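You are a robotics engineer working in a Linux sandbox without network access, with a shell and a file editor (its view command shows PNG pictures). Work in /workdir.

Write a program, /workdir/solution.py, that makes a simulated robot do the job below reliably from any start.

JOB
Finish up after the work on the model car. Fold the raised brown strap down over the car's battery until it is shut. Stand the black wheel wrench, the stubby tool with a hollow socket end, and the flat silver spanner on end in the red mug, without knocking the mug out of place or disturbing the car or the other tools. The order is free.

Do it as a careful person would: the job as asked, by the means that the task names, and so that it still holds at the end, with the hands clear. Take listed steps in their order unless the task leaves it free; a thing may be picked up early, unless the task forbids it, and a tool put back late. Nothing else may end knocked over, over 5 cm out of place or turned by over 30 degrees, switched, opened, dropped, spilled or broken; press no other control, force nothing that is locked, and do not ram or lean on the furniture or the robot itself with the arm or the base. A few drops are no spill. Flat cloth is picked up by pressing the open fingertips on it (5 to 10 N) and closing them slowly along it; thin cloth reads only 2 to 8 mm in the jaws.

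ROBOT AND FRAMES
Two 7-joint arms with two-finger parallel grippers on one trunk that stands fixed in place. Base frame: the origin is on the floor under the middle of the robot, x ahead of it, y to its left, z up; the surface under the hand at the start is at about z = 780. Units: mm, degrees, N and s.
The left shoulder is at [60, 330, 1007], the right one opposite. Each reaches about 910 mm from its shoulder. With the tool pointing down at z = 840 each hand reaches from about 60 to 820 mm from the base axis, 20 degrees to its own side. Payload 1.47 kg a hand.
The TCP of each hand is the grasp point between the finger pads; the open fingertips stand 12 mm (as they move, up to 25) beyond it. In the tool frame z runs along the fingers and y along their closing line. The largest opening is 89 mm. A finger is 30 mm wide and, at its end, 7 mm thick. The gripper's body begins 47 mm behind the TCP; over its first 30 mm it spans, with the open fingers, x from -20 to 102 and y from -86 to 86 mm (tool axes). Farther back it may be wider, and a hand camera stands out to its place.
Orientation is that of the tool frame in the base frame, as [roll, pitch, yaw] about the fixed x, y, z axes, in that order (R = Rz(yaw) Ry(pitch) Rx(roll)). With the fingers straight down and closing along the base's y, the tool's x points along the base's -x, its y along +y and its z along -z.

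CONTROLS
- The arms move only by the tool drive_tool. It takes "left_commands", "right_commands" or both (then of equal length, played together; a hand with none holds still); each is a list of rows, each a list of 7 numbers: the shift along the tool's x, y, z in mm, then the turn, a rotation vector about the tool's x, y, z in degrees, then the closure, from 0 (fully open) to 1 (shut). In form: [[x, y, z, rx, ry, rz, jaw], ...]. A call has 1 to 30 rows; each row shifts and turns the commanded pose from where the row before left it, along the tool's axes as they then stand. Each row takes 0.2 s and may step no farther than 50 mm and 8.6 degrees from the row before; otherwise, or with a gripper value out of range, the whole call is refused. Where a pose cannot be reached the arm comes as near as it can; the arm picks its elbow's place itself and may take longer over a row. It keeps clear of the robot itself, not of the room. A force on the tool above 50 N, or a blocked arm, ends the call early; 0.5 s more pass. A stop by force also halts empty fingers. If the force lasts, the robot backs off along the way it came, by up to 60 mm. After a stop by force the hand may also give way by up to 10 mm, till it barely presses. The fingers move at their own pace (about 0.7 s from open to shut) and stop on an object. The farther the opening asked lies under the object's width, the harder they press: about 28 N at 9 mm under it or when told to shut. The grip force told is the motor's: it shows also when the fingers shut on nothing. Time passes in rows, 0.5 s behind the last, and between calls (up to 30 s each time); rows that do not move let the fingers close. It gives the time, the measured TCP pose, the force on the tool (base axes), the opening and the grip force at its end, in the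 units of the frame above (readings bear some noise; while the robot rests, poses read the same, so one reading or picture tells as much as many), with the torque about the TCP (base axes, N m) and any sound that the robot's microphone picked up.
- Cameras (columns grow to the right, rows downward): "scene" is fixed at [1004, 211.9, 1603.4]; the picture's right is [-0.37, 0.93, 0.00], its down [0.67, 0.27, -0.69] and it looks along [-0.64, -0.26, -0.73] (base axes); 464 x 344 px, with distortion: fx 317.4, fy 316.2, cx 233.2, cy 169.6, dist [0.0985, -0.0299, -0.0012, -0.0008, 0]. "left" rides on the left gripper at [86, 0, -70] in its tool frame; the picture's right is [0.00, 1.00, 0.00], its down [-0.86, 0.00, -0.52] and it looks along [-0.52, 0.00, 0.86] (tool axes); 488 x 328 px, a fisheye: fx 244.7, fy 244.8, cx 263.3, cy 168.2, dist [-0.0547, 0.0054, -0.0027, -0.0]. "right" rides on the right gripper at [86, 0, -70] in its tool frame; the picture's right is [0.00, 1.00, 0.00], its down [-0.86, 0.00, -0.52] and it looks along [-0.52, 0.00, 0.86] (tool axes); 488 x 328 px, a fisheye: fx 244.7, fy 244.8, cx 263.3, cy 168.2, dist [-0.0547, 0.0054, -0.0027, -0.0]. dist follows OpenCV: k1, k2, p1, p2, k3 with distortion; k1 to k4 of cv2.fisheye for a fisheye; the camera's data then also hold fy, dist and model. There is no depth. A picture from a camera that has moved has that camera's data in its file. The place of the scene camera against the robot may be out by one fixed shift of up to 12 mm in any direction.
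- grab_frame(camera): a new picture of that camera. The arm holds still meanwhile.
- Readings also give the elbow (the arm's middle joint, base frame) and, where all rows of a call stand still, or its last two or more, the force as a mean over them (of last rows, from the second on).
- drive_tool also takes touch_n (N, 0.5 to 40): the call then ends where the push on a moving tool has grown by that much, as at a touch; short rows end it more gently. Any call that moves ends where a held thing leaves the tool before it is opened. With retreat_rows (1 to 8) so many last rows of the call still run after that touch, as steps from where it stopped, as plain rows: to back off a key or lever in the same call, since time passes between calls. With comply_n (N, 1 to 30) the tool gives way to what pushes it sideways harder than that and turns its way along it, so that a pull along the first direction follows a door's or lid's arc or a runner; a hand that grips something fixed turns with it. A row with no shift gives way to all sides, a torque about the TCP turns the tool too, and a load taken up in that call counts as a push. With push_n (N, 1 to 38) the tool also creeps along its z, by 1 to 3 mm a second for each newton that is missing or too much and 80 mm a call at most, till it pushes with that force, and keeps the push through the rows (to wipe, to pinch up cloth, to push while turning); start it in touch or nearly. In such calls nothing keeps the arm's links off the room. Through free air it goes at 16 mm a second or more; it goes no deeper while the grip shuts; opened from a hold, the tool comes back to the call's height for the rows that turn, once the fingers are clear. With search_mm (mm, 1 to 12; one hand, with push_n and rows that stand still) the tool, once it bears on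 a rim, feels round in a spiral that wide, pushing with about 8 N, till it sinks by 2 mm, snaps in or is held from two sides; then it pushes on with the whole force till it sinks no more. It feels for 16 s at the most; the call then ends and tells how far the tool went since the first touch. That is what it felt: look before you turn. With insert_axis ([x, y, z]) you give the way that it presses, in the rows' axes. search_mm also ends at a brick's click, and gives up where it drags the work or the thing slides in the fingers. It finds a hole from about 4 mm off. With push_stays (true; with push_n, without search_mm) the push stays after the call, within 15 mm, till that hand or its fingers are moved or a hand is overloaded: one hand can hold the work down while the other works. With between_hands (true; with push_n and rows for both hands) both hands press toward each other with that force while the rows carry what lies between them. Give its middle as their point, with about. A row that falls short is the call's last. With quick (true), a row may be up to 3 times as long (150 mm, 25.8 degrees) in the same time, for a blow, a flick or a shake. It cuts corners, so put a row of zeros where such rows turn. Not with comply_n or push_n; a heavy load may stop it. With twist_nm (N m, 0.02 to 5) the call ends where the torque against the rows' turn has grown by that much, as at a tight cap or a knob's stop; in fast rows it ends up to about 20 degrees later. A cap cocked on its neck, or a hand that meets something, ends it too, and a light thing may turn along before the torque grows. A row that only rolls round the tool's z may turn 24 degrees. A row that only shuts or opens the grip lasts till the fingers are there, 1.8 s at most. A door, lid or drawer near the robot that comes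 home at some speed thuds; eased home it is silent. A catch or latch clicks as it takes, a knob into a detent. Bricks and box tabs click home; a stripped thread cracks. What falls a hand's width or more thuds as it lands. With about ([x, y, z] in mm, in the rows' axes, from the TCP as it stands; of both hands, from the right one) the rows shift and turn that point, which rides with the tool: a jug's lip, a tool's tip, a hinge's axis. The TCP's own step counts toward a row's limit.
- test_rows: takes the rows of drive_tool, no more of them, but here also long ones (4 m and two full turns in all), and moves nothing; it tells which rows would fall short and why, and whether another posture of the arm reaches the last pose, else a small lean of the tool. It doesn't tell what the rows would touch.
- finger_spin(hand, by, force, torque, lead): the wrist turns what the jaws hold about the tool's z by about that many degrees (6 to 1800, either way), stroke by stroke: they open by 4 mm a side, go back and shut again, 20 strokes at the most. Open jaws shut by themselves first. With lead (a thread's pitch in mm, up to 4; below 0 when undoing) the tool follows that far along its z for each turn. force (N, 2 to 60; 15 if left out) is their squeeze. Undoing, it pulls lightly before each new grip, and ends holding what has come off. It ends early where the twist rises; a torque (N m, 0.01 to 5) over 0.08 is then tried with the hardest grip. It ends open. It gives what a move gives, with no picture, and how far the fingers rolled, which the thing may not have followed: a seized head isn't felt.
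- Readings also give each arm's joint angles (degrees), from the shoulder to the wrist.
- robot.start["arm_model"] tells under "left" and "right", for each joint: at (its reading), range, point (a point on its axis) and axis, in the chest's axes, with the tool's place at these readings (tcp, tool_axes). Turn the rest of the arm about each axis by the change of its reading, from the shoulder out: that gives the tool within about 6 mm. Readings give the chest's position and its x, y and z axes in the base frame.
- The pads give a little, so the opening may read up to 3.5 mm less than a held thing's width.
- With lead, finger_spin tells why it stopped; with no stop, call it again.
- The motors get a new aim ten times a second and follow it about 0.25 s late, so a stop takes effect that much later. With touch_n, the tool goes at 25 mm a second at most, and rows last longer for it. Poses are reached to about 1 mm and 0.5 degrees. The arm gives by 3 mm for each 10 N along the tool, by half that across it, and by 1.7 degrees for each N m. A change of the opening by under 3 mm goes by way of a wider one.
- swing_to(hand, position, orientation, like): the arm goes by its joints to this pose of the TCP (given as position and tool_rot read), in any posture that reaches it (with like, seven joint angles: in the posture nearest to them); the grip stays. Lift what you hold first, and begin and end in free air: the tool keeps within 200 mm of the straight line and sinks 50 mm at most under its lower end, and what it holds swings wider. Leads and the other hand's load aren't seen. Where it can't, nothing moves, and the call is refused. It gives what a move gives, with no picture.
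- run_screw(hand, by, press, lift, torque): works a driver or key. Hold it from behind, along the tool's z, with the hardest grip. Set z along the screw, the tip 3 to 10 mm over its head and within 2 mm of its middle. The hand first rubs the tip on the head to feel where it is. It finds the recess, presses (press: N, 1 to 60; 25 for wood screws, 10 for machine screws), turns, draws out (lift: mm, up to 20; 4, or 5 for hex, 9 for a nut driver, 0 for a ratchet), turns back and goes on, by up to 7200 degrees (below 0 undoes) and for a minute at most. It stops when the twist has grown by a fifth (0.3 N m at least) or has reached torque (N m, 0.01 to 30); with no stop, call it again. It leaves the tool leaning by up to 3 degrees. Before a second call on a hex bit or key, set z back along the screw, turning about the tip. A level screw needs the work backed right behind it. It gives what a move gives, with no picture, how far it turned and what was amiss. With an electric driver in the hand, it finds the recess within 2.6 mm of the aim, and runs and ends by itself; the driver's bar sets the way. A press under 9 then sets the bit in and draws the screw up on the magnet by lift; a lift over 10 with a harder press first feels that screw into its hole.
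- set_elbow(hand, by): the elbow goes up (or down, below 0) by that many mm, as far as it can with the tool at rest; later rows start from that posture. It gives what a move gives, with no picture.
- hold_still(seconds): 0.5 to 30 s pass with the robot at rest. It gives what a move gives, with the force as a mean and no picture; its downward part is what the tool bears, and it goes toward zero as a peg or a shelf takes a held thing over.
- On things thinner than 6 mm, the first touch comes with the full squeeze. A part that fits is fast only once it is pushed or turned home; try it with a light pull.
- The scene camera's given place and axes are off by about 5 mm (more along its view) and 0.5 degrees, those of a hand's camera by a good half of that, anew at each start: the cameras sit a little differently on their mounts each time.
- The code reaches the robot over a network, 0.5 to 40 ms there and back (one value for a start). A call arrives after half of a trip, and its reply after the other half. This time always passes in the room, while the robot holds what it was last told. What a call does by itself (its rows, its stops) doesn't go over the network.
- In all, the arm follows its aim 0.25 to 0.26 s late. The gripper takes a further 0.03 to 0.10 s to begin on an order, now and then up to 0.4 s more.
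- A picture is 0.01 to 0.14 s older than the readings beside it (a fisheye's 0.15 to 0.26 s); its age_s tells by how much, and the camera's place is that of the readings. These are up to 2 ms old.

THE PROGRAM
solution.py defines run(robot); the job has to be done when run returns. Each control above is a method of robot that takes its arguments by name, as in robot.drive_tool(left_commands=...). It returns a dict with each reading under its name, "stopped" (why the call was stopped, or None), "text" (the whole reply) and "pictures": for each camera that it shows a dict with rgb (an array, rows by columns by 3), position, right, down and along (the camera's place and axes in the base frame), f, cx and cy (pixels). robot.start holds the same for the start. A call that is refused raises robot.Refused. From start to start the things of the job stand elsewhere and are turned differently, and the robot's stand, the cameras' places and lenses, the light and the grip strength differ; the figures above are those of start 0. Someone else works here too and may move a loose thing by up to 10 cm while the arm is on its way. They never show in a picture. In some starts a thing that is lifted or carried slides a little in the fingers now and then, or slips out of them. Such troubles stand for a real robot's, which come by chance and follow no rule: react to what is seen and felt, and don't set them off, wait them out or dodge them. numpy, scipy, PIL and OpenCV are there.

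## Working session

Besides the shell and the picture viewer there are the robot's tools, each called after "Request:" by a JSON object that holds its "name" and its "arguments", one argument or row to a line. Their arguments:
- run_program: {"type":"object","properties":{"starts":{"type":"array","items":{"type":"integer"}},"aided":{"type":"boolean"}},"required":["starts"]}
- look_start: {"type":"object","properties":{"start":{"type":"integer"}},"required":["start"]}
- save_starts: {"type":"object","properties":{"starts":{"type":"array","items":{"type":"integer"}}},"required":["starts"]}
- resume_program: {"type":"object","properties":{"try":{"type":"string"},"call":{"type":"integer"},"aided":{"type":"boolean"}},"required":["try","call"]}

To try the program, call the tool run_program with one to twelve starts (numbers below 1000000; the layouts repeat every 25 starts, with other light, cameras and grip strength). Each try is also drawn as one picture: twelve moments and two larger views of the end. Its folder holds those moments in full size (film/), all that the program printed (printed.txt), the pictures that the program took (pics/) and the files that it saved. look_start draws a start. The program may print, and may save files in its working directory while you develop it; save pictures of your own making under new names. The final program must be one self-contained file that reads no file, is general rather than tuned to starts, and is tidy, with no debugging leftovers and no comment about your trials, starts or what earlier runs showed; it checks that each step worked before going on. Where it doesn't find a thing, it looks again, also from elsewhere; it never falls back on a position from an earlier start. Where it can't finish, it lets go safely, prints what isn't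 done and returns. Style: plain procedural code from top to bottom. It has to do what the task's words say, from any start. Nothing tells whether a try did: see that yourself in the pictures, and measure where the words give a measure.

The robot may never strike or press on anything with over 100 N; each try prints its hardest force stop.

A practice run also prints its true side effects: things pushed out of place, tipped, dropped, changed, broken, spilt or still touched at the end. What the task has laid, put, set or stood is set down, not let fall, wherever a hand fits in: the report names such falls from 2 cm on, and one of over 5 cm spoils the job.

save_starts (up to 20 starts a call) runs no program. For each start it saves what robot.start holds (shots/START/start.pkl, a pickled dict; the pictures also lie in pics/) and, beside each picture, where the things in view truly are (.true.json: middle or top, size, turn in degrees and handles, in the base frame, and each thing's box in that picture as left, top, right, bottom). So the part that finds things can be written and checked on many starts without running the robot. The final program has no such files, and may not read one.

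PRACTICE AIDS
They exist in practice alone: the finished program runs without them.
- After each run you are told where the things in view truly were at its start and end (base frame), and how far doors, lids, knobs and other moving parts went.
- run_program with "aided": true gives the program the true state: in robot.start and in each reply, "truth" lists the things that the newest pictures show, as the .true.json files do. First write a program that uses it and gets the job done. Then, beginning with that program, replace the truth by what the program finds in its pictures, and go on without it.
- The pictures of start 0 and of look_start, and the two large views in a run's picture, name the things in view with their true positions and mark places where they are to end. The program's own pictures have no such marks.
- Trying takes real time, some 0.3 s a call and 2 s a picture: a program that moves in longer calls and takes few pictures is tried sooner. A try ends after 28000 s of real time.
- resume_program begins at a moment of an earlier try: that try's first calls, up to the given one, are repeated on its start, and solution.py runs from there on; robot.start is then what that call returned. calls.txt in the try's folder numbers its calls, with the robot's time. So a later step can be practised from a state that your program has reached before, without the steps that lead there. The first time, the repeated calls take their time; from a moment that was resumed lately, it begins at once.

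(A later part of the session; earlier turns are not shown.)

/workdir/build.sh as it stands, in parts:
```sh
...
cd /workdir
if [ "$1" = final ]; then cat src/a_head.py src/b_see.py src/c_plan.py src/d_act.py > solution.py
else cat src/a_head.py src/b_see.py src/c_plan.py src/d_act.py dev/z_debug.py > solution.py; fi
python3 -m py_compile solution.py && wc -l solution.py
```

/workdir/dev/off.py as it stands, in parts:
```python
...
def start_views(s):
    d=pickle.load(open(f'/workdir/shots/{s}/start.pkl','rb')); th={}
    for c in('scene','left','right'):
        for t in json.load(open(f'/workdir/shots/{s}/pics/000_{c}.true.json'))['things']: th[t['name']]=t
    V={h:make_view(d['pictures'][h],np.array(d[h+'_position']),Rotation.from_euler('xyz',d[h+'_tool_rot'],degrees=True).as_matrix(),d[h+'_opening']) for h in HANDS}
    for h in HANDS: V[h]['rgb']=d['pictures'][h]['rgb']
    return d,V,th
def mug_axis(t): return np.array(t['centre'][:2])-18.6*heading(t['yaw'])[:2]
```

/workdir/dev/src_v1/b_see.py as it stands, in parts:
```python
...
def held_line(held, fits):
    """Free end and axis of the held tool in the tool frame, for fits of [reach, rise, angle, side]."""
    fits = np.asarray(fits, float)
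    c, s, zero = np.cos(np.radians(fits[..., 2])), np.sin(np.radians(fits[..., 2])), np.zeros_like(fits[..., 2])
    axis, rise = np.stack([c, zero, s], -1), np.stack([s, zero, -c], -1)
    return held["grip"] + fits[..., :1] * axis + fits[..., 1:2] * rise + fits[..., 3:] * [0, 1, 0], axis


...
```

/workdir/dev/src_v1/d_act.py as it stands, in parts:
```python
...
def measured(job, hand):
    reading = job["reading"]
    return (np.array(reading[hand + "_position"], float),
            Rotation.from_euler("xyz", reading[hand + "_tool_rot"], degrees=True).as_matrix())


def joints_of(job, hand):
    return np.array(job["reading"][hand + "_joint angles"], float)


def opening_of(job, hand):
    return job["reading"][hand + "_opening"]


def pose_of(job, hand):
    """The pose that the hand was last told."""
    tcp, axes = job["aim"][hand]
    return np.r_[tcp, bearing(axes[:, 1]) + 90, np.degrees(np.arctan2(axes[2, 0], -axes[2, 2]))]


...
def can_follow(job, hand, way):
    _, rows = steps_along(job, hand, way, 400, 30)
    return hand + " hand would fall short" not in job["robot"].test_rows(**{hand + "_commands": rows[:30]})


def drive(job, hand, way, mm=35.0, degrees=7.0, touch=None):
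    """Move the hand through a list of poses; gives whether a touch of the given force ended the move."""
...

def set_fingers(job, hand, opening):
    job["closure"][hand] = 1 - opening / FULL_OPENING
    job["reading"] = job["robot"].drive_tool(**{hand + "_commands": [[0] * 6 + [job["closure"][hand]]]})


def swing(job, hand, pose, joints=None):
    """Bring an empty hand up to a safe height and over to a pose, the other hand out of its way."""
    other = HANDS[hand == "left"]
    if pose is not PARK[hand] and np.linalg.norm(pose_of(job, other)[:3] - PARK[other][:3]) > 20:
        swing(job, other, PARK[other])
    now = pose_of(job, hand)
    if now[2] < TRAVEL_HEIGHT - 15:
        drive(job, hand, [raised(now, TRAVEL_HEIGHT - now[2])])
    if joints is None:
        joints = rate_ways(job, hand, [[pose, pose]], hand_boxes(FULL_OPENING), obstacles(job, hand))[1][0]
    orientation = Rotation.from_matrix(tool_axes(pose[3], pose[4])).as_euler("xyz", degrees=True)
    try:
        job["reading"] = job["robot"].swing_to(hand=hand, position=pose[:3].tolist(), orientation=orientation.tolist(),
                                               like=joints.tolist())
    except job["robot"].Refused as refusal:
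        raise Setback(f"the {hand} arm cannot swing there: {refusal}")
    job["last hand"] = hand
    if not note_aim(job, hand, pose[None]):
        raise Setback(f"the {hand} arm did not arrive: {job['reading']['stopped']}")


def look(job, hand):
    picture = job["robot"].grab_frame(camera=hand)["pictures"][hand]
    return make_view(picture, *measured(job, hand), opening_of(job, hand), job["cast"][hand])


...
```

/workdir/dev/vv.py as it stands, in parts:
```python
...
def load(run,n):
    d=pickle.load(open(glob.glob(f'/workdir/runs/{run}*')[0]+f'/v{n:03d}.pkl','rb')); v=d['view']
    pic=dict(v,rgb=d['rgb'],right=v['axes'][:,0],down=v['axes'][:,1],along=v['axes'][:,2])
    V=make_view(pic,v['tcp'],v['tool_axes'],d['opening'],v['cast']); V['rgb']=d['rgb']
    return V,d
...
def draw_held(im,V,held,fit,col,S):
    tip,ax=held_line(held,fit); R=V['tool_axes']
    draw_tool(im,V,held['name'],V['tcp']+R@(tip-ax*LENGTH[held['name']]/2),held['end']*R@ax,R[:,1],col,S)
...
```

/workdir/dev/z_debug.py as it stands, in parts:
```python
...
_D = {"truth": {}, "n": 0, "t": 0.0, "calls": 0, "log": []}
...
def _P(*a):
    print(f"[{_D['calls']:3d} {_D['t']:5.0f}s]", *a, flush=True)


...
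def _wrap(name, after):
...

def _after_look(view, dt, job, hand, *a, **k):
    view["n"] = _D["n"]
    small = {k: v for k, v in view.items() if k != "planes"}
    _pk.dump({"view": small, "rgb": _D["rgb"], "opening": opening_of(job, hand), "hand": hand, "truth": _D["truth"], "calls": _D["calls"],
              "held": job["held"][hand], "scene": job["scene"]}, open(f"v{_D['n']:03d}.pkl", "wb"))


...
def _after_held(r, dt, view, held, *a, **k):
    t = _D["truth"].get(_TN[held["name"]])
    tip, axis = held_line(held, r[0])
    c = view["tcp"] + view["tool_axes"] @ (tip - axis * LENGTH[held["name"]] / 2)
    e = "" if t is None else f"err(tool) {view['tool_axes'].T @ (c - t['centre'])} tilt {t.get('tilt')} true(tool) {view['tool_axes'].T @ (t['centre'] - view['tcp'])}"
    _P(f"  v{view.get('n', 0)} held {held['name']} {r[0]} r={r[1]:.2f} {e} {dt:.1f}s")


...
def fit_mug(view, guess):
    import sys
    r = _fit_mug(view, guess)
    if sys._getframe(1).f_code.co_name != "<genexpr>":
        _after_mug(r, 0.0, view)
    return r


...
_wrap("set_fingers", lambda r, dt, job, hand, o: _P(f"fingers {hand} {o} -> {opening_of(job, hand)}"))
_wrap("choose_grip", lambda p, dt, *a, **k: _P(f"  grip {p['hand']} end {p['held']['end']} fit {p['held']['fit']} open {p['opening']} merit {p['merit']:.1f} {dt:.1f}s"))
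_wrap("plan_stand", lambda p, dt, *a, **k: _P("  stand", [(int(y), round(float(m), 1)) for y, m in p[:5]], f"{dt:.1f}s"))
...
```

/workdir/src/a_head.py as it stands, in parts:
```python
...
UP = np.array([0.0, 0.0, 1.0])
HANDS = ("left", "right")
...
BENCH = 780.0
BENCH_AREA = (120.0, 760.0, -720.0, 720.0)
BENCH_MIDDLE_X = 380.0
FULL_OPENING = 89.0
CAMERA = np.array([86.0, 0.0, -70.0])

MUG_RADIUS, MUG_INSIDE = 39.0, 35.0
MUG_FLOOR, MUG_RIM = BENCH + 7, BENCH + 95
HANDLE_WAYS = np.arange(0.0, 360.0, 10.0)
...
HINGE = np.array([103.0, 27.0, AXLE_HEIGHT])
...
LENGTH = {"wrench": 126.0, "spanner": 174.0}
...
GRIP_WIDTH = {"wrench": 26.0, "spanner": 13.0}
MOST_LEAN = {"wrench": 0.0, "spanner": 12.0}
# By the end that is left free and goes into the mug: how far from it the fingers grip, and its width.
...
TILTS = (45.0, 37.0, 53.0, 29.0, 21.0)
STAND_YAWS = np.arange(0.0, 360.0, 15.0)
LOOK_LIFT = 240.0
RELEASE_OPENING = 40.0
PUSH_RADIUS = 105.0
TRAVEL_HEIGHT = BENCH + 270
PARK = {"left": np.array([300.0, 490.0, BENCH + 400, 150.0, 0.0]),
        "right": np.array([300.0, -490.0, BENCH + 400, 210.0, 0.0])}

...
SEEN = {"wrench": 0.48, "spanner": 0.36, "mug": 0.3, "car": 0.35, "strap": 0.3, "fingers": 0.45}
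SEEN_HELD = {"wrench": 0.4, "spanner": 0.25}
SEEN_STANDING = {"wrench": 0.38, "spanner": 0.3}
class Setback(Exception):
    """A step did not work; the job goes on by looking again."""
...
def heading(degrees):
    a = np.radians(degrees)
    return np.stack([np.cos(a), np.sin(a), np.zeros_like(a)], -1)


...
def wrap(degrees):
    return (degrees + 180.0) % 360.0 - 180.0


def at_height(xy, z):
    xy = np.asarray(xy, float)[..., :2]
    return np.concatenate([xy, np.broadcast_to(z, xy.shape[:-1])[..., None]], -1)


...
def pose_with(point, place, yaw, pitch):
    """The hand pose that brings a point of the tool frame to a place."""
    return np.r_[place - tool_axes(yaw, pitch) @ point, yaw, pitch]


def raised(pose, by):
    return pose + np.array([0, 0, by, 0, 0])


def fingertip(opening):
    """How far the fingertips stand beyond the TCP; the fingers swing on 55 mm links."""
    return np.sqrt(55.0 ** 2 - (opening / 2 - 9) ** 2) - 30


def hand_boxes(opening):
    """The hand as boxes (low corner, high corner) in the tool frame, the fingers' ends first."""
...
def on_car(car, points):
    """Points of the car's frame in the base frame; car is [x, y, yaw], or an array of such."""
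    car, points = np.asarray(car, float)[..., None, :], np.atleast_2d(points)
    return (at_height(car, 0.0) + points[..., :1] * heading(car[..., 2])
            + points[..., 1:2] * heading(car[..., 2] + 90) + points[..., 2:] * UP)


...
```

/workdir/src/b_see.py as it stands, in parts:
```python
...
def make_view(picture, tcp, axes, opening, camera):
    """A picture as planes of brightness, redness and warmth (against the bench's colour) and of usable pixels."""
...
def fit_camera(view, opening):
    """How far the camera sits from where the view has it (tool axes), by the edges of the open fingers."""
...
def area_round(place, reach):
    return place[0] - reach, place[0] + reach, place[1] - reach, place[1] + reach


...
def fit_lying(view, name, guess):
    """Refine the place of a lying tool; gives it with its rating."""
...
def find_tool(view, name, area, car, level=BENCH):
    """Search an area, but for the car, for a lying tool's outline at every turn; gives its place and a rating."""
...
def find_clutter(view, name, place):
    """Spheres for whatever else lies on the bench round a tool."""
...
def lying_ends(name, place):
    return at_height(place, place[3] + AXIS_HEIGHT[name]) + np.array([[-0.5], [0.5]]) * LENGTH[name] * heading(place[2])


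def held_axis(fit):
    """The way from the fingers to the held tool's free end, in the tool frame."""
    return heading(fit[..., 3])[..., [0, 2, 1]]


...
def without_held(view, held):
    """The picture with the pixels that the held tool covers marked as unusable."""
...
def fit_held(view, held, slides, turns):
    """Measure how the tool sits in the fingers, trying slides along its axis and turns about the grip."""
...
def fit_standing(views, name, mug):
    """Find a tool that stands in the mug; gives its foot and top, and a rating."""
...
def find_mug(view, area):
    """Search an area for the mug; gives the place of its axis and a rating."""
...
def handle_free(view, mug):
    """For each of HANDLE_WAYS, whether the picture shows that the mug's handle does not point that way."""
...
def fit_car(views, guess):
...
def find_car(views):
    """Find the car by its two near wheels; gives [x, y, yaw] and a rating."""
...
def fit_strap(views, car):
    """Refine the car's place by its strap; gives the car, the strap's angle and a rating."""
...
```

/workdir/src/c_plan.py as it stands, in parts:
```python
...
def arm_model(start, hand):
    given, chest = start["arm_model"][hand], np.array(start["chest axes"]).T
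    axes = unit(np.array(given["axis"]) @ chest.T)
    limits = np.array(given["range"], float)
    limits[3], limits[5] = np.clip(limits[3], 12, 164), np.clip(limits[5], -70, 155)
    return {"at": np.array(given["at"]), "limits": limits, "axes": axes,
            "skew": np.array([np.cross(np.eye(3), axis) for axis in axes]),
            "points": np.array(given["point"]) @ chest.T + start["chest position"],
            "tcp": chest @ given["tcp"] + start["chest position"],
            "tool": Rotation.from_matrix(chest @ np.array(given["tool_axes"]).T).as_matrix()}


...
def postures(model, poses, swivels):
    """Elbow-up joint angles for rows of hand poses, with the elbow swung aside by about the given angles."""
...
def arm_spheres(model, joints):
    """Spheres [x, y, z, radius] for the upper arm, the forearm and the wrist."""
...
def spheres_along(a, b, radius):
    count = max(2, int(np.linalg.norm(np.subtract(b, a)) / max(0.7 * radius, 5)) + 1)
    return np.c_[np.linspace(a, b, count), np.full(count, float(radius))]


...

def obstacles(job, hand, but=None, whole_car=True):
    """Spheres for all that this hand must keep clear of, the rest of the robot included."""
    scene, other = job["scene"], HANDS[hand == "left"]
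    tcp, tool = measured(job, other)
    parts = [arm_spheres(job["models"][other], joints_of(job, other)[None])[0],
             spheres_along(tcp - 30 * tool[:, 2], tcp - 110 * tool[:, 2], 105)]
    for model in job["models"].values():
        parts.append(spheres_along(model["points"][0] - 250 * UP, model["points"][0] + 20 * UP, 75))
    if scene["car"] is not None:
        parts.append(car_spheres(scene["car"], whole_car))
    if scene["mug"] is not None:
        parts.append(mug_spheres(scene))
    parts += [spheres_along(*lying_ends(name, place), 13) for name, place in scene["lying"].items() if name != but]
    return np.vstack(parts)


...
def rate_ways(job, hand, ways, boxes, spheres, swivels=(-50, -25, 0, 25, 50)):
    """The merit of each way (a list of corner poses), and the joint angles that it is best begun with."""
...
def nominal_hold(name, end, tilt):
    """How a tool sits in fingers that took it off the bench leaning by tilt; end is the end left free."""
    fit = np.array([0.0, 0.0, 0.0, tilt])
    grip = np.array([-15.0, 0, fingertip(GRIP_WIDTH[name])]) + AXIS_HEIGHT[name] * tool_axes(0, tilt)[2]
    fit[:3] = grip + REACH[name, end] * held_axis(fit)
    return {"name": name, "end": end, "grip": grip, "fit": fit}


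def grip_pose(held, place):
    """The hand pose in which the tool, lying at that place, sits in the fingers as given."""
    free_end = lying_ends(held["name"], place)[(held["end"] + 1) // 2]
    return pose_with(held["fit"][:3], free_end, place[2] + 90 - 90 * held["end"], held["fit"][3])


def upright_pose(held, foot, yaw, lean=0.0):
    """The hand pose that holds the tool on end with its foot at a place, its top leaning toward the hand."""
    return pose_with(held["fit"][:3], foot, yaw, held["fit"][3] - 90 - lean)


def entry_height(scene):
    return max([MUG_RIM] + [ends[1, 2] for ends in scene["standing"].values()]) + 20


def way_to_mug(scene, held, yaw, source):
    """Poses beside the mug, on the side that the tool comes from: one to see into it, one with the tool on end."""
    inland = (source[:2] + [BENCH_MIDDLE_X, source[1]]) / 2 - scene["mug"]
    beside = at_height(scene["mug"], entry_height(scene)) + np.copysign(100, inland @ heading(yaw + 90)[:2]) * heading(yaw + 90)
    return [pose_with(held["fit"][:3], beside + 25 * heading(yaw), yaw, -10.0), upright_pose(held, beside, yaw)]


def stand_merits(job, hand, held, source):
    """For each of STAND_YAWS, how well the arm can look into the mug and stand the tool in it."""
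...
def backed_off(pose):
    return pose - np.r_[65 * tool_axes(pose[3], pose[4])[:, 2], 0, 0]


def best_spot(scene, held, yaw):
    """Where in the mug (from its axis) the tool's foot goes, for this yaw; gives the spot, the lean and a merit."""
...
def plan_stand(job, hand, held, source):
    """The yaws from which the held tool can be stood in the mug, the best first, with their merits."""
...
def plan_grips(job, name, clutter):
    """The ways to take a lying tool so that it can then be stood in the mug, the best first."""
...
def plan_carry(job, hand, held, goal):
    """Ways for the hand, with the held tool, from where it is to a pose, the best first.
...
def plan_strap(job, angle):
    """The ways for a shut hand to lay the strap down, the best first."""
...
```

```bash
cd /workdir; python3 - <<'E'
s=open('src/a_head.py').read()
s=s.replace('LOOK_LIFT = 240.0','LOOK_LIFT = 260.0').replace('TRAVEL_HEIGHT = BENCH + 270','TRAVEL_HEIGHT = BENCH + 295')
open('src/a_head.py','w').write(s)
s=open('src/d_act.py').read()
a=s.index('def look(job, hand):')
s=s[:a]+'''def view_of(job, hand, picture):
    """A picture made ready for use; open, empty fingers in it serve to place the camera better."""
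    camera, opening = job["cameras"][hand], opening_of(job, hand)
    view = make_view(picture, *measured(job, hand), opening, camera)
    if opening > 30 and not job["held"][hand]:
        shift, rating = fit_camera(view, opening)
        if rating > camera["rating"]:
            camera.update(shift=camera["shift"] + shift, rating=rating)
            view["position"] = view["position"] + view["tool_axes"] @ shift
    return view


def look(job, hand):
    return view_of(job, hand, job["robot"].grab_frame(camera=hand)["pictures"][hand])


def look_along(job, ways, costs):
    """Pictures from each pose of the way that an empty hand follows best, at its cost."""
    choices = []
    for hand in HANDS:
        if not job["held"][hand]:
            merits, joints = rate_ways(job, hand, ways, hand_boxes(FULL_OPENING), obstacles(job, hand, parked=True), (-25, 0, 25))
            merits = merits - costs - np.abs(joints - joints_of(job, hand)).max(1) / 400 - 0.4 * (hand != job["last hand"])
            choices += [(merits[k], hand, ways[k], joints[k]) for k in np.flatnonzero(merits > -50)]
    if not choices:
        raise Setback("no hand gets to where it should look from")
    _, hand, way, joints = max(choices, key=lambda choice: choice[0])
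    swing(job, hand, way[0], joints)
    set_fingers(job, hand, FULL_OPENING)
    views = [look(job, hand)]
    for pose in way[1:]:
        drive(job, hand, [pose])
        views.append(look(job, hand))
    return views


def over(place, yaw):
    """The hand pose for a picture of a place on the bench from above."""
    return pose_with(CAMERA, at_height(place, BENCH + 390) + 40 * heading(yaw), yaw, 12.0)


def look_over(job, place):
    return look_along(job, [[over(place, yaw)] for yaw in LOOK_YAWS], 0.0)[0]


def lookouts(job, near):
    """Pictures for a search: from over where the thing was last, then along the whole bench."""
    places = [] if near is None else [near[:2]]
    places += sorted([(400, -260), (400, 260), (330, 0), (480, -520), (480, 520), (560, 0), (250, -520), (250, 520)],
                     key=lambda place: 0 if near is None else np.hypot(*(near[:2] - place)))
    for place in places:
        try:
            yield place, look_over(job, place)
        except Setback as setback:
            print("Skipped a look:", setback)


# ---------------------------------------------------------------- keeping track of things

def note_mug(job, view, area):
    """Look for the mug in an area of a picture; gives how far it has moved, or None if it is not seen."""
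    scene = job["scene"]
    place, rating = find_mug(view, area)
    if rating < SEEN["mug"]:
        return None
    moved = np.inf if scene["mug"] is None else np.linalg.norm(place - scene["mug"])
    if moved > 15:
        scene["handle free"] = np.zeros(len(HANDLE_WAYS), bool)
    scene["mug"] = place
    scene["handle free"] |= handle_free(view, place)
    return moved


def note_tool(job, view, name, area, level):
    """Look for a lying tool in an area of a picture; gives how far it has moved, or None if it is not seen."""
    scene = job["scene"]
    place, rating = find_tool(view, name, area, scene["car"], level)
    if rating < SEEN[name]:
        return None
    before, scene["lying"][name] = scene["lying"].get(name), place
    job["last seen"][name] = place
    return np.inf if before is None else np.linalg.norm(lying_ends(name, place) - lying_ends(name, before), axis=1).max()


def note_held(job, hand, view):
    """Measure whether the tool has slid in the fingers; gives how far its free end has shifted."""
    held = job["held"][hand]
    fit, rating = fit_held(view, held, np.arange(-14.0, 15.0, 2.0), np.arange(-12.0, 13.0, 1.5))
    if rating < SEEN_HELD[held["name"]]:
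        fit, rating = fit_held(view, held, np.arange(-30.0, 21.0, 2.0), np.arange(-25.0, 46.0, 1.5))
        if rating < SEEN_HELD[held["name"]] + 0.12:
            raise Setback(f"it cannot be seen how the {held['name']} sits in the fingers")
    shift = np.linalg.norm(fit[:3] - held["fit"][:3])
    if shift > 3:
        held["fit"] = fit
    return shift


def survey(job):
    """First places of the car, the mug and the tools, from the pictures of the start."""
    scene = job["scene"]
    views = [view_of(job, hand, job["robot"].start["pictures"][hand]) for hand in HANDS]
    car, rating = find_car(views)
    if rating >= SEEN["car"]:
        scene["car"] = car
    place, rating = max((find_mug(view, BENCH_AREA) for view in views), key=lambda item: item[1])
    if rating >= SEEN["mug"]:
        scene["mug"] = place
        scene["handle free"] = np.any([handle_free(view, place) for view in views], 0)
    for name in LENGTH:
        places = [find_tool(view, name, BENCH_AREA, scene["car"])[0] for view in views]
        ratings = np.array([[fit_lying(view, name, place)[1] for view in views] for place in places])
        best = np.argmax(ratings.max(1) + 0.5 * ratings.min(1))
        if ratings[best].max() >= SEEN[name]:
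            scene["lying"][name] = places[best]


def search_mug(job):
    for place, view in lookouts(job, job["scene"]["mug"]):
        if note_mug(job, view, area_round(place, 300)) is not None:
            return
    raise Setback("the mug was not found")


def search_tool(job, name):
    """Look for a tool on the bench; on the way, keep the mug's place up to date."""
    for place, view in lookouts(job, job["last seen"].get(name)):
        note_mug(job, view, area_round(place, 250))
        if note_tool(job, view, name, area_round(place, 300), BENCH) is not None:
            return
    raise Setback(f"the {name} was not found")


def inspect_mug(job):
    """Look at the mug from above and from two sides, and note which tools stand in it or lie across it."""
    scene = job["scene"]
    for _ in range(3):
        top = at_height(scene["mug"], MUG_RIM + 230)
        ways = [[over(top, yaw)] + [pose_with(CAMERA, top + 225 * heading(yaw + turn), yaw, -10.0) for turn in (-45, 45)]
                for yaw in LOOK_YAWS]
        views = look_along(job, ways, 0.0)
        moved = note_mug(job, views[0], area_round(scene["mug"], 150))
        if moved is None:
            search_mug(job)
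        elif moved < 50 and all(np.linalg.norm(fit_mug(view, scene["mug"])[0] - scene["mug"]) < 8 for view in views[1:]):
            break
    else:
        raise Setback("the mug does not stay in one place")
    for view in views[1:]:
        scene["handle free"] |= handle_free(view, scene["mug"])
    scene["standing"] = {}
    for name in LENGTH:
        if name not in scene["lying"] or scene["lying"][name][3] == MUG_RIM:
            scene["lying"].pop(name, None)
            ends, rating = fit_standing(views, name, scene["mug"])
            across, _ = find_tool(views[0], name, area_round(scene["mug"], 50), None, MUG_RIM)
            across_rating = np.mean([fit_lying(view, name, across)[1] for view in views])
            if across_rating > max(rating, SEEN[name]):
                scene["lying"][name] = across
            elif rating >= SEEN_STANDING[name]:
                scene["standing"][name] = ends - at_height(scene["mug"], 0.0)


# ---------------------------------------------------------------- the strap

def inspect_strap(job):
    """Look at the strap from three places and refine the car's place; gives the strap's angle."""
    scene = job["scene"]
    if scene["car"] is None:
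        car, rating = find_car([look_along(job, [[pose_with(CAMERA, np.array([380, y, BENCH + 400]), 180, -10.0)]], 0.0)[0]
                                for y in (-150, 200)])
        if rating < SEEN["car"]:
            raise Setback("the car was not found")
        scene["car"] = car
    car, ways = scene["car"], []
    for back, height, pitch in ((160, 280, -8.0), (200, 260, -18.0), (250, 240, -28.0), (300, 240, -32.0)):
        cameras = on_car(car, HINGE + [[-back - 90, 60, height], [-back, -20, height], [-back, 140, height]])
        ways.append([pose_with(CAMERA, camera, car[2] + 180, pitch) for camera in cameras])
    views = look_along(job, ways, 0.3 * np.arange(len(ways)))
    hand = job["last hand"]
    drive(job, hand, [pose_of(job, hand) - np.r_[90 * heading(car[2]), 0, 0]])
    car, rating = fit_car(views, car)
    car, angle, strap_rating = fit_strap(views, car)
    if rating < SEEN["car"] or strap_rating < SEEN["strap"]:
        scene["car"] = None
        raise Setback("the strap is not seen where the car should have it")
    scene["car"] = car
    return angle


def fold_strap(job, angle, force):
    """Lay the strap down with the shut fingertips and press it home; gives whether it was felt to shut."""
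    for plan in plan_strap(job, angle)[:4]:
        hand, way = plan["hand"], plan["way"]
        swing(job, hand, way[0], plan["joints"])
        if can_follow(job, hand, way[1:]):
            break
    else:
        raise Setback("no arm can follow the strap")
    set_fingers(job, hand, 0.0)
    job["heard"] = ""
    drive(job, hand, way[1:2])
    blocked = drive(job, hand, way[2:-1], mm=5.0, touch=6.0)
    pressed = not blocked and drive(job, hand, [raised(way[-1], -9)], mm=1.0, touch=force)
    now = pose_of(job, hand)
    drive(job, hand, [raised(now, 40), np.r_[now[:2] + way[0, :2] - way[1, :2], way[0, 2:]]])
    if blocked:
        raise Setback("the fingers met something on the strap's way down")
    return "click" in job["heard"] or (pressed and now[2] < way[-1, 2] + 2)


def shut_strap(job):
    """Gives whether the strap was felt and seen to be shut."""
    felt_shut, force = False, 8.0
    for _ in range(6):
        try:
            angle = inspect_strap(job)
            if felt_shut and angle < 8:
                return True
            felt_shut, force = fold_strap(job, angle, force), min(force + 3, 14.0)
        except Setback as setback:
            print("Strap:", setback)
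            recover(job)
    return False


# ---------------------------------------------------------------- taking a tool

def choose_grip(job, name, clutter):
    for plan in plan_grips(job, name, clutter):
        if plan_stand(job, plan["hand"], plan["held"], job["scene"]["lying"][name]):
            return plan
    raise Setback(f"no way to grip the {name} is free")


def approach_tool(job, name):
    """Bring a hand over the tool, leaning along it, until what it sees from there agrees with its plan."""
    scene = job["scene"]
    plan = choose_grip(job, name, np.zeros((0, 4)))
    for _ in range(5):
        hand, end, place = plan["hand"], plan["held"]["end"], scene["lying"][name]
        swing(job, hand, raised(grip_pose(plan["held"], place), LOOK_LIFT), plan["joints"])
        set_fingers(job, hand, FULL_OPENING)
        view = look(job, hand)
        moved = note_tool(job, view, name, area_round(place, 140), place[3])
        if moved is None:
            del scene["lying"][name]
            raise Setback(f"the {name} is no longer where it was")
        note_mug(job, view, area_round(scene["mug"], 120))
        clutter = find_clutter(view, name, scene["lying"][name])
        plan = choose_grip(job, name, clutter)
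        if (plan["hand"], plan["held"]["end"]) == (hand, end) and moved < 30:
            pose = grip_pose(plan["held"], scene["lying"][name])
            if can_follow(job, hand, [raised(pose, 60), pose, raised(pose, 120)]):
                return plan
            job["setbacks"].append((name, hand, end))
            plan = choose_grip(job, name, clutter)
    raise Setback(f"no arm gets at the {name}")


def take_tool(job, name):
    """Grip the lying tool near one end and lift it; gives the hand that holds it."""
    scene, plan = job["scene"], approach_tool(job, name)
    hand, held, level = plan["hand"], plan["held"], scene["lying"][name][3]
    set_fingers(job, hand, plan["opening"])
    for height, touch in ((70, None), (32, 4.0)):
        if drive(job, hand, [raised(grip_pose(held, scene["lying"][name]), height)], touch=touch):
            raise Setback(f"the hand met something over the {name}")
        moved = note_tool(job, look(job, hand), name, area_round(scene["lying"][name], 110), level)
        if moved is None or moved > 12:
            raise Setback(f"the {name} has moved")
    pose = grip_pose(held, scene["lying"][name])
    if drive(job, hand, [raised(pose, 6)], mm=4.0, touch=3.0):
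        raise Setback(f"the fingers met something beside the {name}")
    if drive(job, hand, [raised(pose, -10 if level == BENCH else -2)], mm=0.8, touch=3.0):
        drive(job, hand, [raised(pose_of(job, hand), 0.2 + fingertip(GRIP_WIDTH[name]) - fingertip(plan["opening"]))])
    elif level == BENCH:
        raise Setback("the fingertips did not find the bench")
    set_fingers(job, hand, 0.0)
    fit, rating = fit_held(look(job, hand), held, np.arange(-40.0, 21.0), [0.0])
    slide = (fit[:3] - held["fit"][:3]) @ held_axis(held["fit"])
    if abs(opening_of(job, hand) - GRIP_WIDTH[name]) > 5 or rating < SEEN_HELD[name] or abs(slide) > GRIP_PLAY[name]:
        set_fingers(job, hand, plan["opening"])
        raise Setback(f"the {name} does not sit in the fingers as it should")
    held.update(source=scene["lying"].pop(name), taken_at=pose_of(job, hand))
    held["fit"][:3] += slide * held_axis(held["fit"])
    job["held"][hand] = held
    drive(job, hand, [raised(held["taken_at"], 20)], mm=10.0)
    drive(job, hand, [raised(held["taken_at"], 120 if level == BENCH else 70)], mm=25.0)
    return hand


# ---------------------------------------------------------------- standing a tool in the mug

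def carry(job, hand, goal):
    """Carry the held tool to a pose; gives whether there was a way."""
    for way in plan_carry(job, hand, job["held"][hand], goal):
        if can_follow(job, hand, way):
            drive(job, hand, way, mm=30.0, degrees=8.0)
            return True
    return False


def foot_of(job, hand):
    """Where the held tool's free end is."""
    tcp, axes = measured(job, hand)
    return tcp + axes @ job["held"][hand]["fit"][:3]


def bring_to_mug(job, hand):
    """Carry the tool to beside the mug, until the plan suits what the camera sees from there; gives the yaw."""
    scene, held = job["scene"], job["held"][hand]
    yaws = [yaw for yaw, _ in plan_stand(job, hand, held, held["source"])]
    for _ in range(5):
        yaw = next((yaw for yaw in yaws[:6] if carry(job, hand, way_to_mug(scene, held, yaw, held["source"])[0])), None)
        if yaw is None:
            raise Setback(f"there is no way to stand the {held['name']} in the mug as it is held")
        view = look(job, hand)
        shift = note_held(job, hand, view)
        view = without_held(view, held)
        moved = note_mug(job, view, area_round(scene["mug"], 150))
        if moved is None:
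            drive(job, hand, [raised(pose_of(job, hand), 90) + [0, 0, 0, 0, 25]])
            view = without_held(look(job, hand), held)
            if note_mug(job, view, area_round(scene["mug"], 250)) is None:
                raise Setback("the mug is no longer where it was")
        elif moved < 10 and shift < 10:
            return yaw
        for other in scene["standing"]:
            ends, rating = fit_standing([view], other, scene["mug"])
            if rating >= SEEN_STANDING[other]:
                scene["standing"][other] = ends - at_height(scene["mug"], 0.0)
        yaws = [yaw for yaw, _ in plan_stand(job, hand, held, held["source"])]
    raise Setback("the mug does not stay in one place")


def lower_into_mug(job, hand, yaw):
    """Turn the tool on end and lower it into the mug; gives whether its foot bears on the mug's floor."""
    scene, held = job["scene"], job["held"][hand]

    def pose_at(height, lean=0.0):
        return upright_pose(held, at_height(scene["mug"] + spot, height), yaw, lean)

    def mug_in_place(view):
        place, rating = fit_mug(without_held(view, held), scene["mug"])
        return rating >= SEEN["mug"] and np.linalg.norm(place - scene["mug"]) < 8

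    spot, lean, _ = best_spot(scene, held, yaw)
    way = [way_to_mug(scene, held, yaw, held["source"])[1], pose_at(entry_height(scene))]
    if not can_follow(job, hand, way + [pose_at(MUG_FLOOR, lean)]):
        return False
    drive(job, hand, way, mm=30.0)
    note_held(job, hand, look(job, hand))
    if drive(job, hand, [pose_at(entry_height(scene)), pose_at(MUG_RIM + 8)], mm=4.0, touch=3.0):
        return False
    view = look(job, hand)
    if not mug_in_place(view) or note_held(job, hand, view) > 12:
        return False
    spot, lean, worth = best_spot(scene, held, yaw)
    if worth < -50 or drive(job, hand, [pose_at(MUG_RIM + 8), pose_at(MUG_FLOOR + 45)], mm=4.0, touch=3.0):
        return False
    if not mug_in_place(look(job, hand)):
        return False
    way = [pose_at(MUG_FLOOR + 45 - 37 * share, lean * share) for share in (0.33, 0.67, 1.0)]
    touched = drive(job, hand, way, mm=3.0, degrees=1.5, touch=3.0)
    touched = touched or drive(job, hand, [pose_at(MUG_FLOOR - 14, lean)], mm=0.8, touch=2.5)
    return touched and foot_of(job, hand)[2] < MUG_FLOOR + 12


def lift_tool(job, hand):
    """Raise the held tool straight up until it is clear of the mug."""
    rise = entry_height(job["scene"]) + 10 - foot_of(job, hand)[2]
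    if rise > 0:
        drive(job, hand, [raised(pose_of(job, hand), rise)], mm=12.0)


def let_go(job, hand):
    job["held"][hand] = None
    set_fingers(job, hand, RELEASE_OPENING)
    clear = backed_off(pose_of(job, hand))
    drive(job, hand, [clear], mm=8.0)
    drive(job, hand, [raised(clear, max(TRAVEL_HEIGHT - clear[2], 0))])


def lay_back(job, hand):
    """Lay the held tool down where it was taken."""
    held = job["held"][hand]
    pose = np.r_[held["taken_at"][:4], held["fit"][3]]
    lift_tool(job, hand)
    if not carry(job, hand, raised(pose, 120)):
        raise Setback(f"there is no way to lay the {held['name']} back")
    drive(job, hand, [raised(pose, 45)])
    drive(job, hand, [raised(pose, -8)], mm=2.0, touch=3.0)
    job["held"][hand] = None
    set_fingers(job, hand, RELEASE_OPENING)


def recover(job):
    """After a setback: lay down what is still held, and bring the hands up."""
    for hand in HANDS:
        try:
            if job["held"][hand] and opening_of(job, hand) >= 3:
                lay_back(job, hand)
        except Setback as setback:
            print("Laying back:", setback)
        if job["held"][hand] and opening_of(job, hand) < 3:
            job["last seen"][job["held"][hand]["name"]] = pose_of(job, hand)
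            job["held"][hand] = None
        for _ in range(3):
            now = pose_of(job, hand)
            try:
                if now[2] < TRAVEL_HEIGHT - 15:
                    drive(job, hand, [raised(now, min(40, TRAVEL_HEIGHT - now[2]))], mm=10.0)
                    drive(job, hand, [raised(now, TRAVEL_HEIGHT - now[2])])
            except Setback as setback:
                print("Raising the hand:", setback)


def choose_far_side(job):
    """The side of the mug that the spanner's hand is least likely to come from: there the wrench goes."""
    scene = job["scene"]
    source = scene["lying"].get("spanner", np.array([BENCH_MIDDLE_X, 300.0]))
    merits = np.maximum(stand_merits(job, HANDS[int(source[1] < -100)], nominal_hold("spanner", -1, TILTS[0]), source), 0)
    merits = sum(np.roll(merits, shift) for shift in range(-2, 3))
    scene["far side"] = -heading(STAND_YAWS[np.argmax(merits)])[:2]


def stand_tool(job, name):
    scene = job["scene"]
    if scene["mug"] is None:
        search_mug(job)
    if name not in scene["lying"]:
        search_tool(job, name)
    if not scene["standing"]:
        choose_far_side(job)
    hand = take_tool(job, name)
    for _ in range(4):
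        if lower_into_mug(job, hand, bring_to_mug(job, hand)):
            let_go(job, hand)
            return
        print(f"The {name} did not go into the mug as planned; looking again.")
        lift_tool(job, hand)
    raise Setback(f"the {name} does not go into the mug")


def stand_tools(job):
    """Stand the tools in the mug, the wrench first, until both are seen there or have had their tries."""
    scene, tries = job["scene"], dict.fromkeys(LENGTH, 0)
    while True:
        left = [name for name in LENGTH if name not in scene["standing"] and tries[name] < MOST_TRIES]
        if not left:
            return
        tries[left[0]] += 1
        for step in (stand_tool, check_tool):
            try:
                step(job, left[0])
            except Setback as setback:
                print(f"{left[0].capitalize()}:", setback)
                recover(job)


def check_tool(job, name):
    if name not in job["scene"]["lying"] and job["scene"]["mug"] is not None:
        inspect_mug(job)


# ---------------------------------------------------------------- the job

def run(robot):
    job = {"robot": robot, "reading": robot.start, "models": {hand: arm_model(robot.start, hand) for hand in HANDS},
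           "cameras": {hand: {"shift": np.zeros(3), "rating": SEEN["fingers"]} for hand in HANDS},
           "closure": dict.fromkeys(HANDS, 0.0), "held": dict.fromkeys(HANDS), "heard": "", "last hand": "right",
           "last seen": {}, "setbacks": [],
           "scene": {"car": None, "mug": None, "handle free": None, "far side": None, "lying": {}, "standing": {}}}
    job["aim"] = {hand: measured(job, hand) for hand in HANDS}
    survey(job)

    missing = [] if shut_strap(job) else ["the strap is not shut"]
    stand_tools(job)
    missing += [f"the {name} does not stand in the mug" for name in LENGTH if name not in job["scene"]["standing"]]

    try:
        swing(job, job["last hand"], PARK[job["last hand"]])
    except Setback as setback:
        print("Parking:", setback)
    print("Not done: " + "; ".join(missing) + "." if missing else "The strap is shut and both tools stand in the mug.")
'''
s=s.replace('''def set_fingers(job, hand, opening):
    job["closure"][hand] = 1 - opening / FULL_OPENING
    job["reading"] = job["robot"].drive_tool(**{hand + "_commands": [[0] * 6 + [job["closure"][hand]]]})
''','''def set_fingers(job, hand, opening):
    if job["closure"][hand] != 1 - opening / FULL_OPENING:
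        job["closure"][hand] = 1 - opening / FULL_OPENING
        job["reading"] = job["robot"].drive_tool(**{hand + "_commands": [[0] * 6 + [job["closure"][hand]]]})
''')
s=s.replace('''[[pose, pose]], hand_boxes''','''[[pose]], hand_boxes''')
open('src/d_act.py','w').write(s)

s=open('src/a_head.py').read()
s=s.replace('''STAND_YAWS = np.arange(0.0, 360.0, 15.0)
''','''STAND_YAWS = np.arange(0.0, 360.0, 15.0)
LOOK_YAWS = np.arange(0.0, 360.0, 45.0)
MOST_TRIES = 4
''').replace('''MOST_LEAN =''','''GRIP_PLAY = {"wrench": 6.0, "spanner": 10.0}
MOST_LEAN =''')
open('src/a_head.py','w').write(s)

s=open('src/c_plan.py').read()
a=s.index('def obstacles('); b=s.index('    for model in job["models"].values():')
s=s[:a]+'''def obstacles(job, hand, but=None, whole_car=True):
    """Spheres for all that this hand must keep clear of, the rest of the robot included: its other arm is parked."""
    scene, other = job["scene"], HANDS[hand == "left"]
    tcp, model = PARK[other][:3], job["models"][other]
    parts = [arm_spheres(model, model["parked"][None])[0], spheres_along(tcp + 30 * UP, tcp + 110 * UP, 105),
             spheres_along(*POST, 35)]
'''+s[b:]
s=s.replace('''    return {"at": np.array(given["at"]), "limits": limits, "axes": axes,
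            "skew": np.array([np.cross(np.eye(3), axis) for axis in axes]),
            "points": np.array(given["point"]) @ chest.T + start["chest position"],
            "tcp": chest @ given["tcp"] + start["chest position"],
            "tool": Rotation.from_matrix(chest @ np.array(given["tool_axes"]).T).as_matrix()}
''','''    model = {"at": np.array(given["at"]), "limits": limits, "axes": axes,
             "skew": np.array([np.cross(np.eye(3), axis) for axis in axes]),
             "points": np.array(given["point"]) @ chest.T + start["chest position"],
             "tcp": chest @ given["tcp"] + start["chest position"],
             "tool": Rotation.from_matrix(chest @ np.array(given["tool_axes"]).T).as_matrix()}
    model["parked"] = postures(model, PARK[hand][None], np.zeros(1))[0]
    return model
''')
open('src/c_plan.py','w').write(s)
s=open('src/d_act.py').read()
s=s.replace(', parked=True','')
s=s.replace('''def swing(job, hand, pose, joints=None):''','''def swing(job, hand, pose, joints):''')
s=s.replace('''        swing(job, other, PARK[other])''','''        park(job, other)''')
s=s.replace('''    if joints is None:
        joints = rate_ways(job, hand, [[pose]], hand_boxes(FULL_OPENING), obstacles(job, hand))[1][0]
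''','')
s=s.replace('''def view_of(''','''def park(job, hand):
    swing(job, hand, PARK[hand], job["models"][hand]["parked"])


def view_of(''')
s=s.replace('''        swing(job, job["last hand"], PARK[job["last hand"]])''','''        park(job, job["last hand"])''')
open('src/d_act.py','w').write(s)
s=open('src/a_head.py').read()
s=s.replace('''CAMERA = np.array([86.0, 0.0, -70.0])
''','''CAMERA = np.array([86.0, 0.0, -70.0])
POST = np.array([[-107.0, 0.0, 750.0], [-107.0, 0.0, 1500.0]])
''')
s=s.replace('''PARK = {"left": np.array([300.0, 490.0, BENCH + 400, 150.0, 0.0]),
        "right": np.array([300.0, -490.0, BENCH + 400, 210.0, 0.0])}''','''PARK = {"left": np.array([250.0, 580.0, BENCH + 400, 170.0, 0.0]),
        "right": np.array([250.0, -580.0, BENCH + 400, 190.0, 0.0])}''')
open('src/a_head.py','w').write(s)

s=open('dev/z_debug.py').read()
s=s.replace('''    tip, axis = held_line(held, r[0])
''','''    tip, axis = r[0][:3], held_axis(r[0])
''').replace('''held {held['name']} {r[0]} r=''','''held {held['name']} d={r[0] - held['fit']} reach {(tip - held['grip']) @ axis:.0f} r=''')
s=s.replace('''def _after_look(view, dt, job, hand, *a, **k):
    view["n"] = _D["n"]
''','''def _after_look(view, dt, job, hand, *a, **k):
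    view["n"] = _D["n"]
    if job["cameras"][hand]["rating"] != _D.get("cam" + hand):
        _D["cam" + hand] = job["cameras"][hand]["rating"]
        _P(f"  camera {hand} {job['cameras'][hand]['shift']} r={_D['cam' + hand]:.2f}")
''').replace('''"held": job["held"][hand], "scene"''','''"held": job["held"][hand], "camera": job["cameras"][hand], "scene"''')
s=s.replace('''if sys._getframe(1).f_code.co_name != "<genexpr>":''','''if sys._getframe(1).f_code.co_name != "<genexpr>" or sys._getframe(2).f_code.co_name == "inspect_mug":''')
s=s.replace('''_wrap("choose_grip"''','''_wrap("best_spot", lambda r, dt, *a, **k: __import__("sys")._getframe(2).f_code.co_name == "lower_into_mug" and _P("  spot", r[0], f"lean {r[1]:.0f} worth {r[2]:.1f}"))
_wrap("choose_grip"''')
open('dev/z_debug.py','w').write(s)

s=open('dev/off.py').read()
s=s.replace("d[h+'_opening']) for h in HANDS}","d[h+'_opening'],{'shift':np.zeros(3)}) for h in HANDS}")
open('dev/off.py','w').write(s)
s=open('dev/vv.py').read()
s=s.replace("d['opening'],v['cast'])","d['opening'],{'shift':np.zeros(3),'cast':v['cast'] if 'cast' in v else d['camera']['cast']})")
s=s.replace("tip,ax=held_line(held,fit)","tip,ax=fit[:3],held_axis(fit)")
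open('dev/vv.py','w').write(s)
E
cat > dev/t5.py <<'E'
from off import *
import sys,types
def make_job(s):
    d,V,th=start_views(s)
    job={'robot':types.SimpleNamespace(start=d),'reading':d,'models':{h:arm_model(d,h) for h in HANDS},'held':dict.fromkeys(HANDS),'last hand':'right','setbacks':[],'last seen':{},
      "cameras": {hand: {"shift": np.zeros(3), "rating": SEEN["fingers"]} for hand in HANDS},
      'scene':{"car": None, "mug": None, "handle free": None, "far side": None, "lying": {}, "standing": {}}}
    survey(job); return job,th
if __name__=='__main__':
  for s in range(int(sys.argv[1]),25,2):
    t0=time.time(); job,th=make_job(s); sc=job['scene']; t1=time.time()
    o=f'{s:2d} '
    for n,tn in(('wrench','wheel wrench'),('spanner','spanner')):
        o+=f'{n[0]} '+(f"{np.linalg.norm(sc['lying'][n][:2]-th[tn]['centre'][:2]):.0f},{wrap(sc['lying'][n][2]-th[tn]['yaw']):.0f} " if n in sc['lying'] else 'NONE ')
    hw=HANDLE_WAYS[~sc['handle free']]
    o+=f"m {np.linalg.norm(sc['mug']-mug_axis(th['mug'])):.0f} h{len(hw)}:{np.abs(wrap(hw-th['mug']['yaw'])).min() if len(hw) else 999:.0f} "
    pl=plan_strap(job,60.); o+=f"| strap {len(pl)} "+(f"{pl[0]['hand'][0]} {pl[0]['way'][0][3]:.0f} {pl[0]['way'][0][4]:.0f} {pl[0]['merit']:.1f}" if pl else '')
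    choose_far_side(job)
    for n in LENGTH:
        pl=plan_grips(job,n,np.zeros((0,4))); o+=f' | {n[0]} {len(pl)} {len({(p["hand"],p["held"]["end"]) for p in pl})}'
        if pl:
            p=pl[0]; st=plan_stand(job,p['hand'],p['held'],sc['lying'][n]); o+=f" {p['hand'][0]}{p['held']['end']:+d} {p['held']['fit'][3]:.0f} {p['merit']:.1f} st {len(st)}"
            if st:
                sp=best_spot(sc,p['held'],st[0][0]); o+=f' {st[0][0]:.0f} {st[0][1]:.1f} {sp[0]}'
                sc['standing'][n]=np.array([[*sp[0],789],[*sp[0],913.]]); del sc['lying'][n]
    print(o,'%.0fs %.0fs'%(t1-t0,time.time()-t1),flush=True)
E
cd dev; export OMP_NUM_THREADS=1 OPENBLAS_NUM_THREADS=1; python3 t5.py 0 > /tmp/e.txt 2>&1 & python3 t5.py 1 > /tmp/o.txt 2>&1; wait; sort -n /tmp/e.txt /tmp/o.txt
```

```text
 0 w 2,0 s 1,-1 m 4 h13:2 | strap 8 r 192 -45 3.1 | w 11 3 l-1 45 5.3 st 16 0 9.5 [-16.   0.] | s 16 4 l-1 45 5.6 st 8 30 10.9 [14.  8.] 9s 5s
 1 w 5,-0 s 6,0 m 1 h8:4 | strap 6 r 192 -45 3.1 | w 12 3 r-1 45 5.4 st 14 60 9.3 [ -8. -14.] | s 16 4 r-1 37 5.1 st 14 90 10.8 [ 0. 16.] 10s 6s
 2 w 1,0 s 5,0 m 1 h2:3 | strap 8 r 192 -45 3.1 | w 9 2 l+1 45 5.3 st 16 60 9.7 [ -8. -14.] | s 15 3 r-1 45 5.4 st 14 105 10.7 [-4. 16.] 9s 5s
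 3 w 6,-1 s 4,1 m 6 h2:5 | strap 7 r 181 -55 3.0 | w 9 2 l+1 45 5.4 st 13 60 9.7 [ -8. -14.] | s 15 3 l-1 45 5.6 st 11 45 10.9 [10. 10.] 9s 6s
 4 w 3,0 s 5,-0 m 4 h2:1 | strap 3 l 192 -45 2.5 | w 7 3 r-1 45 5.5 st 16 30 9.4 [-14.  -8.] | s 12 3 l-1 45 5.5 st 9 30 10.9 [14.  8.] 10s 6s
 5 w 2,0 s 2,-0 m 2 h1:1 | strap 8 r 180 -55 3.0 | w 2 2 l+1 21 4.3 st 13 240 8.0 [ 8. 14.] | s 11 3 r-1 45 5.4 st 9 300 10.7 [ 10. -16.] 9s 5s
 6 w 2,0 s 1,0 m 1 h3:1 | strap 4 l 180 -55 2.5 | w 13 3 l-1 37 5.3 st 10 60 9.0 [ -8. -14.] | s 11 3 r-1 45 5.6 st 16 90 10.9 [ 0. 16.] 8s 6s
 7 w 3,-0 s 1,1 m 1 h2:0 | strap 4 r 192 -35 2.8 | w 2 1 r+1 53 4.0 st 22 345 9.6 [-16.   0.] | s 13 3 r+1 45 5.4 st 9 330 10.9 [14. -8.] 8s 7s
 8 w 3,0 s 4,-2 m 1 h3:2 | strap 4 l 181 -55 2.5 | w 4 2 r-1 37 5.0 st 16 90 8.9 [  0. -16.] | s 12 3 l-1 45 5.5 st 9 45 10.9 [12. 12.] 12s 7s
 9 w 6,0 s 2,0 m 5 h1:0 | strap 6 r 193 -45 3.1 | w 10 2 r-1 45 5.4 st 15 270 9.2 [ 0. 16.] | s 8 2 r-1 45 5.5 st 7 270 10.6 [  0. -16.] 12s 7s
10 w 2,1 s 2,-2 m 3 h2:3 | strap 8 r 180 -55 3.0 | w 5 1 r+1 45 5.2 st 16 90 9.6 [  0. -16.] | s 6 2 l-1 37 5.1 st 9 45 10.8 [12. 12.] 12s 7s
11 w 7,-1 s 6,-0 m 2 h2:1 | strap 8 r 192 -45 3.1 | w 11 3 r-1 45 5.5 st 17 330 9.1 [-14.   8.] | s 5 1 l+1 45 5.4 st 14 15 10.7 [16.  4.] 12s 9s
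12 w 3,1 s 3,-1 m 2 h2:0 | strap 7 r 181 -55 3.0 | w 10 3 l+1 45 5.3 st 9 30 9.7 [-14.  -8.] | s 15 3 r-1 45 5.6 st 16 45 10.9 [10. 10.] 10s 6s
13 w 5,-0 s 5,-2 m 7 h2:2 | strap 6 r 193 -45 3.1 | w 0 0 | s 11 3 l+1 45 5.2 st 10 45 10.1 [-16. -16.] 10s 4s
14 w 2,0 s 3,0 m 3 h2:2 | strap 7 r 180 -55 3.0 | w 7 2 l-1 45 5.6 st 19 30 9.5 [-14.  -8.] | s 14 3 l-1 45 5.6 st 12 30 10.9 [14.  8.] 9s 9s
15 w 9,0 s 6,1 m 4 h3:3 | strap 8 r 178 -55 3.0 | w 6 2 l+1 37 5.1 st 12 210 9.2 [14.  8.] | s 16 4 r-1 45 5.5 st 11 165 10.7 [-16.   4.] 12s 7s
16 w 2,-0 s 2,0 m 2 h2:4 | strap 8 r 192 -45 3.1 | w 9 2 l-1 45 5.6 st 12 60 9.4 [ -8. -14.] | s 10 4 r-1 37 5.2 st 16 90 10.8 [ 0. 16.] 13s 9s
17 w 6,1 s 4,-0 m 2 h3:3 | strap 3 r 181 -45 2.9 | w 10 3 r-1 45 5.5 st 17 90 9.5 [  0. -16.] | s 13 3 r-1 45 5.6 st 12 120 10.9 [-8. 14.] 12s 7s
18 w 3,-1 s 3,-2 m 2 h2:4 | strap 8 r 180 -55 3.0 | w 6 2 r-1 45 5.4 st 15 30 9.4 [-14.  -8.] | s 15 3 l-1 45 5.6 st 9 30 10.9 [14.  8.] 13s 8s
19 w 6,-0 s 3,0 m 6 h3:5 | strap 3 l 192 -45 2.5 | w 15 3 l-1 45 5.4 st 12 60 9.5 [ -8. -14.] | s 11 3 l-1 45 5.5 st 10 60 10.9 [ 8. 14.] 13s 8s
20 w 7,0 s 6,0 m 2 h12:2 | strap 8 r 192 -45 3.1 | w 15 3 l-1 45 5.3 st 16 30 9.5 [-14.  -8.] | s 10 2 r-1 45 5.5 st 12 0 10.9 [16.  0.] 13s 9s
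21 w 9,0 s 7,0 m 7 h2:5 | strap 8 r 181 -55 3.0 | w 12 3 r+1 45 5.3 st 18 120 9.1 [  8. -14.] | s 9 3 r-1 45 5.6 st 12 120 10.9 [-8. 14.] 13s 9s
22 w 6,1 s 6,0 m 3 h1:4 | strap 8 r 192 -45 3.1 | w 10 2 r-1 45 5.4 st 16 0 9.4 [-16.   0.] | s 13 3 l-1 45 5.5 st 9 30 10.9 [14.  8.] 9s 7s
23 w 5,-1 s 3,1 m 2 h2:1 | strap 6 r 192 -45 3.1 | w 10 2 l-1 45 5.6 st 16 270 9.5 [ 0. 16.] | s 12 3 l-1 45 5.6 st 13 270 10.9 [  0. -16.] 10s 8s
24 w 7,-0 s 5,0 m 3 h3:3 | strap 8 r 192 -45 3.1 | w 7 2 r+1 45 4.7 st 15 0 9.7 [-16.   0.] | s 6 3 l-1 37 5.3 st 6 30 10.9 [14.  8.] 11s 6s
```

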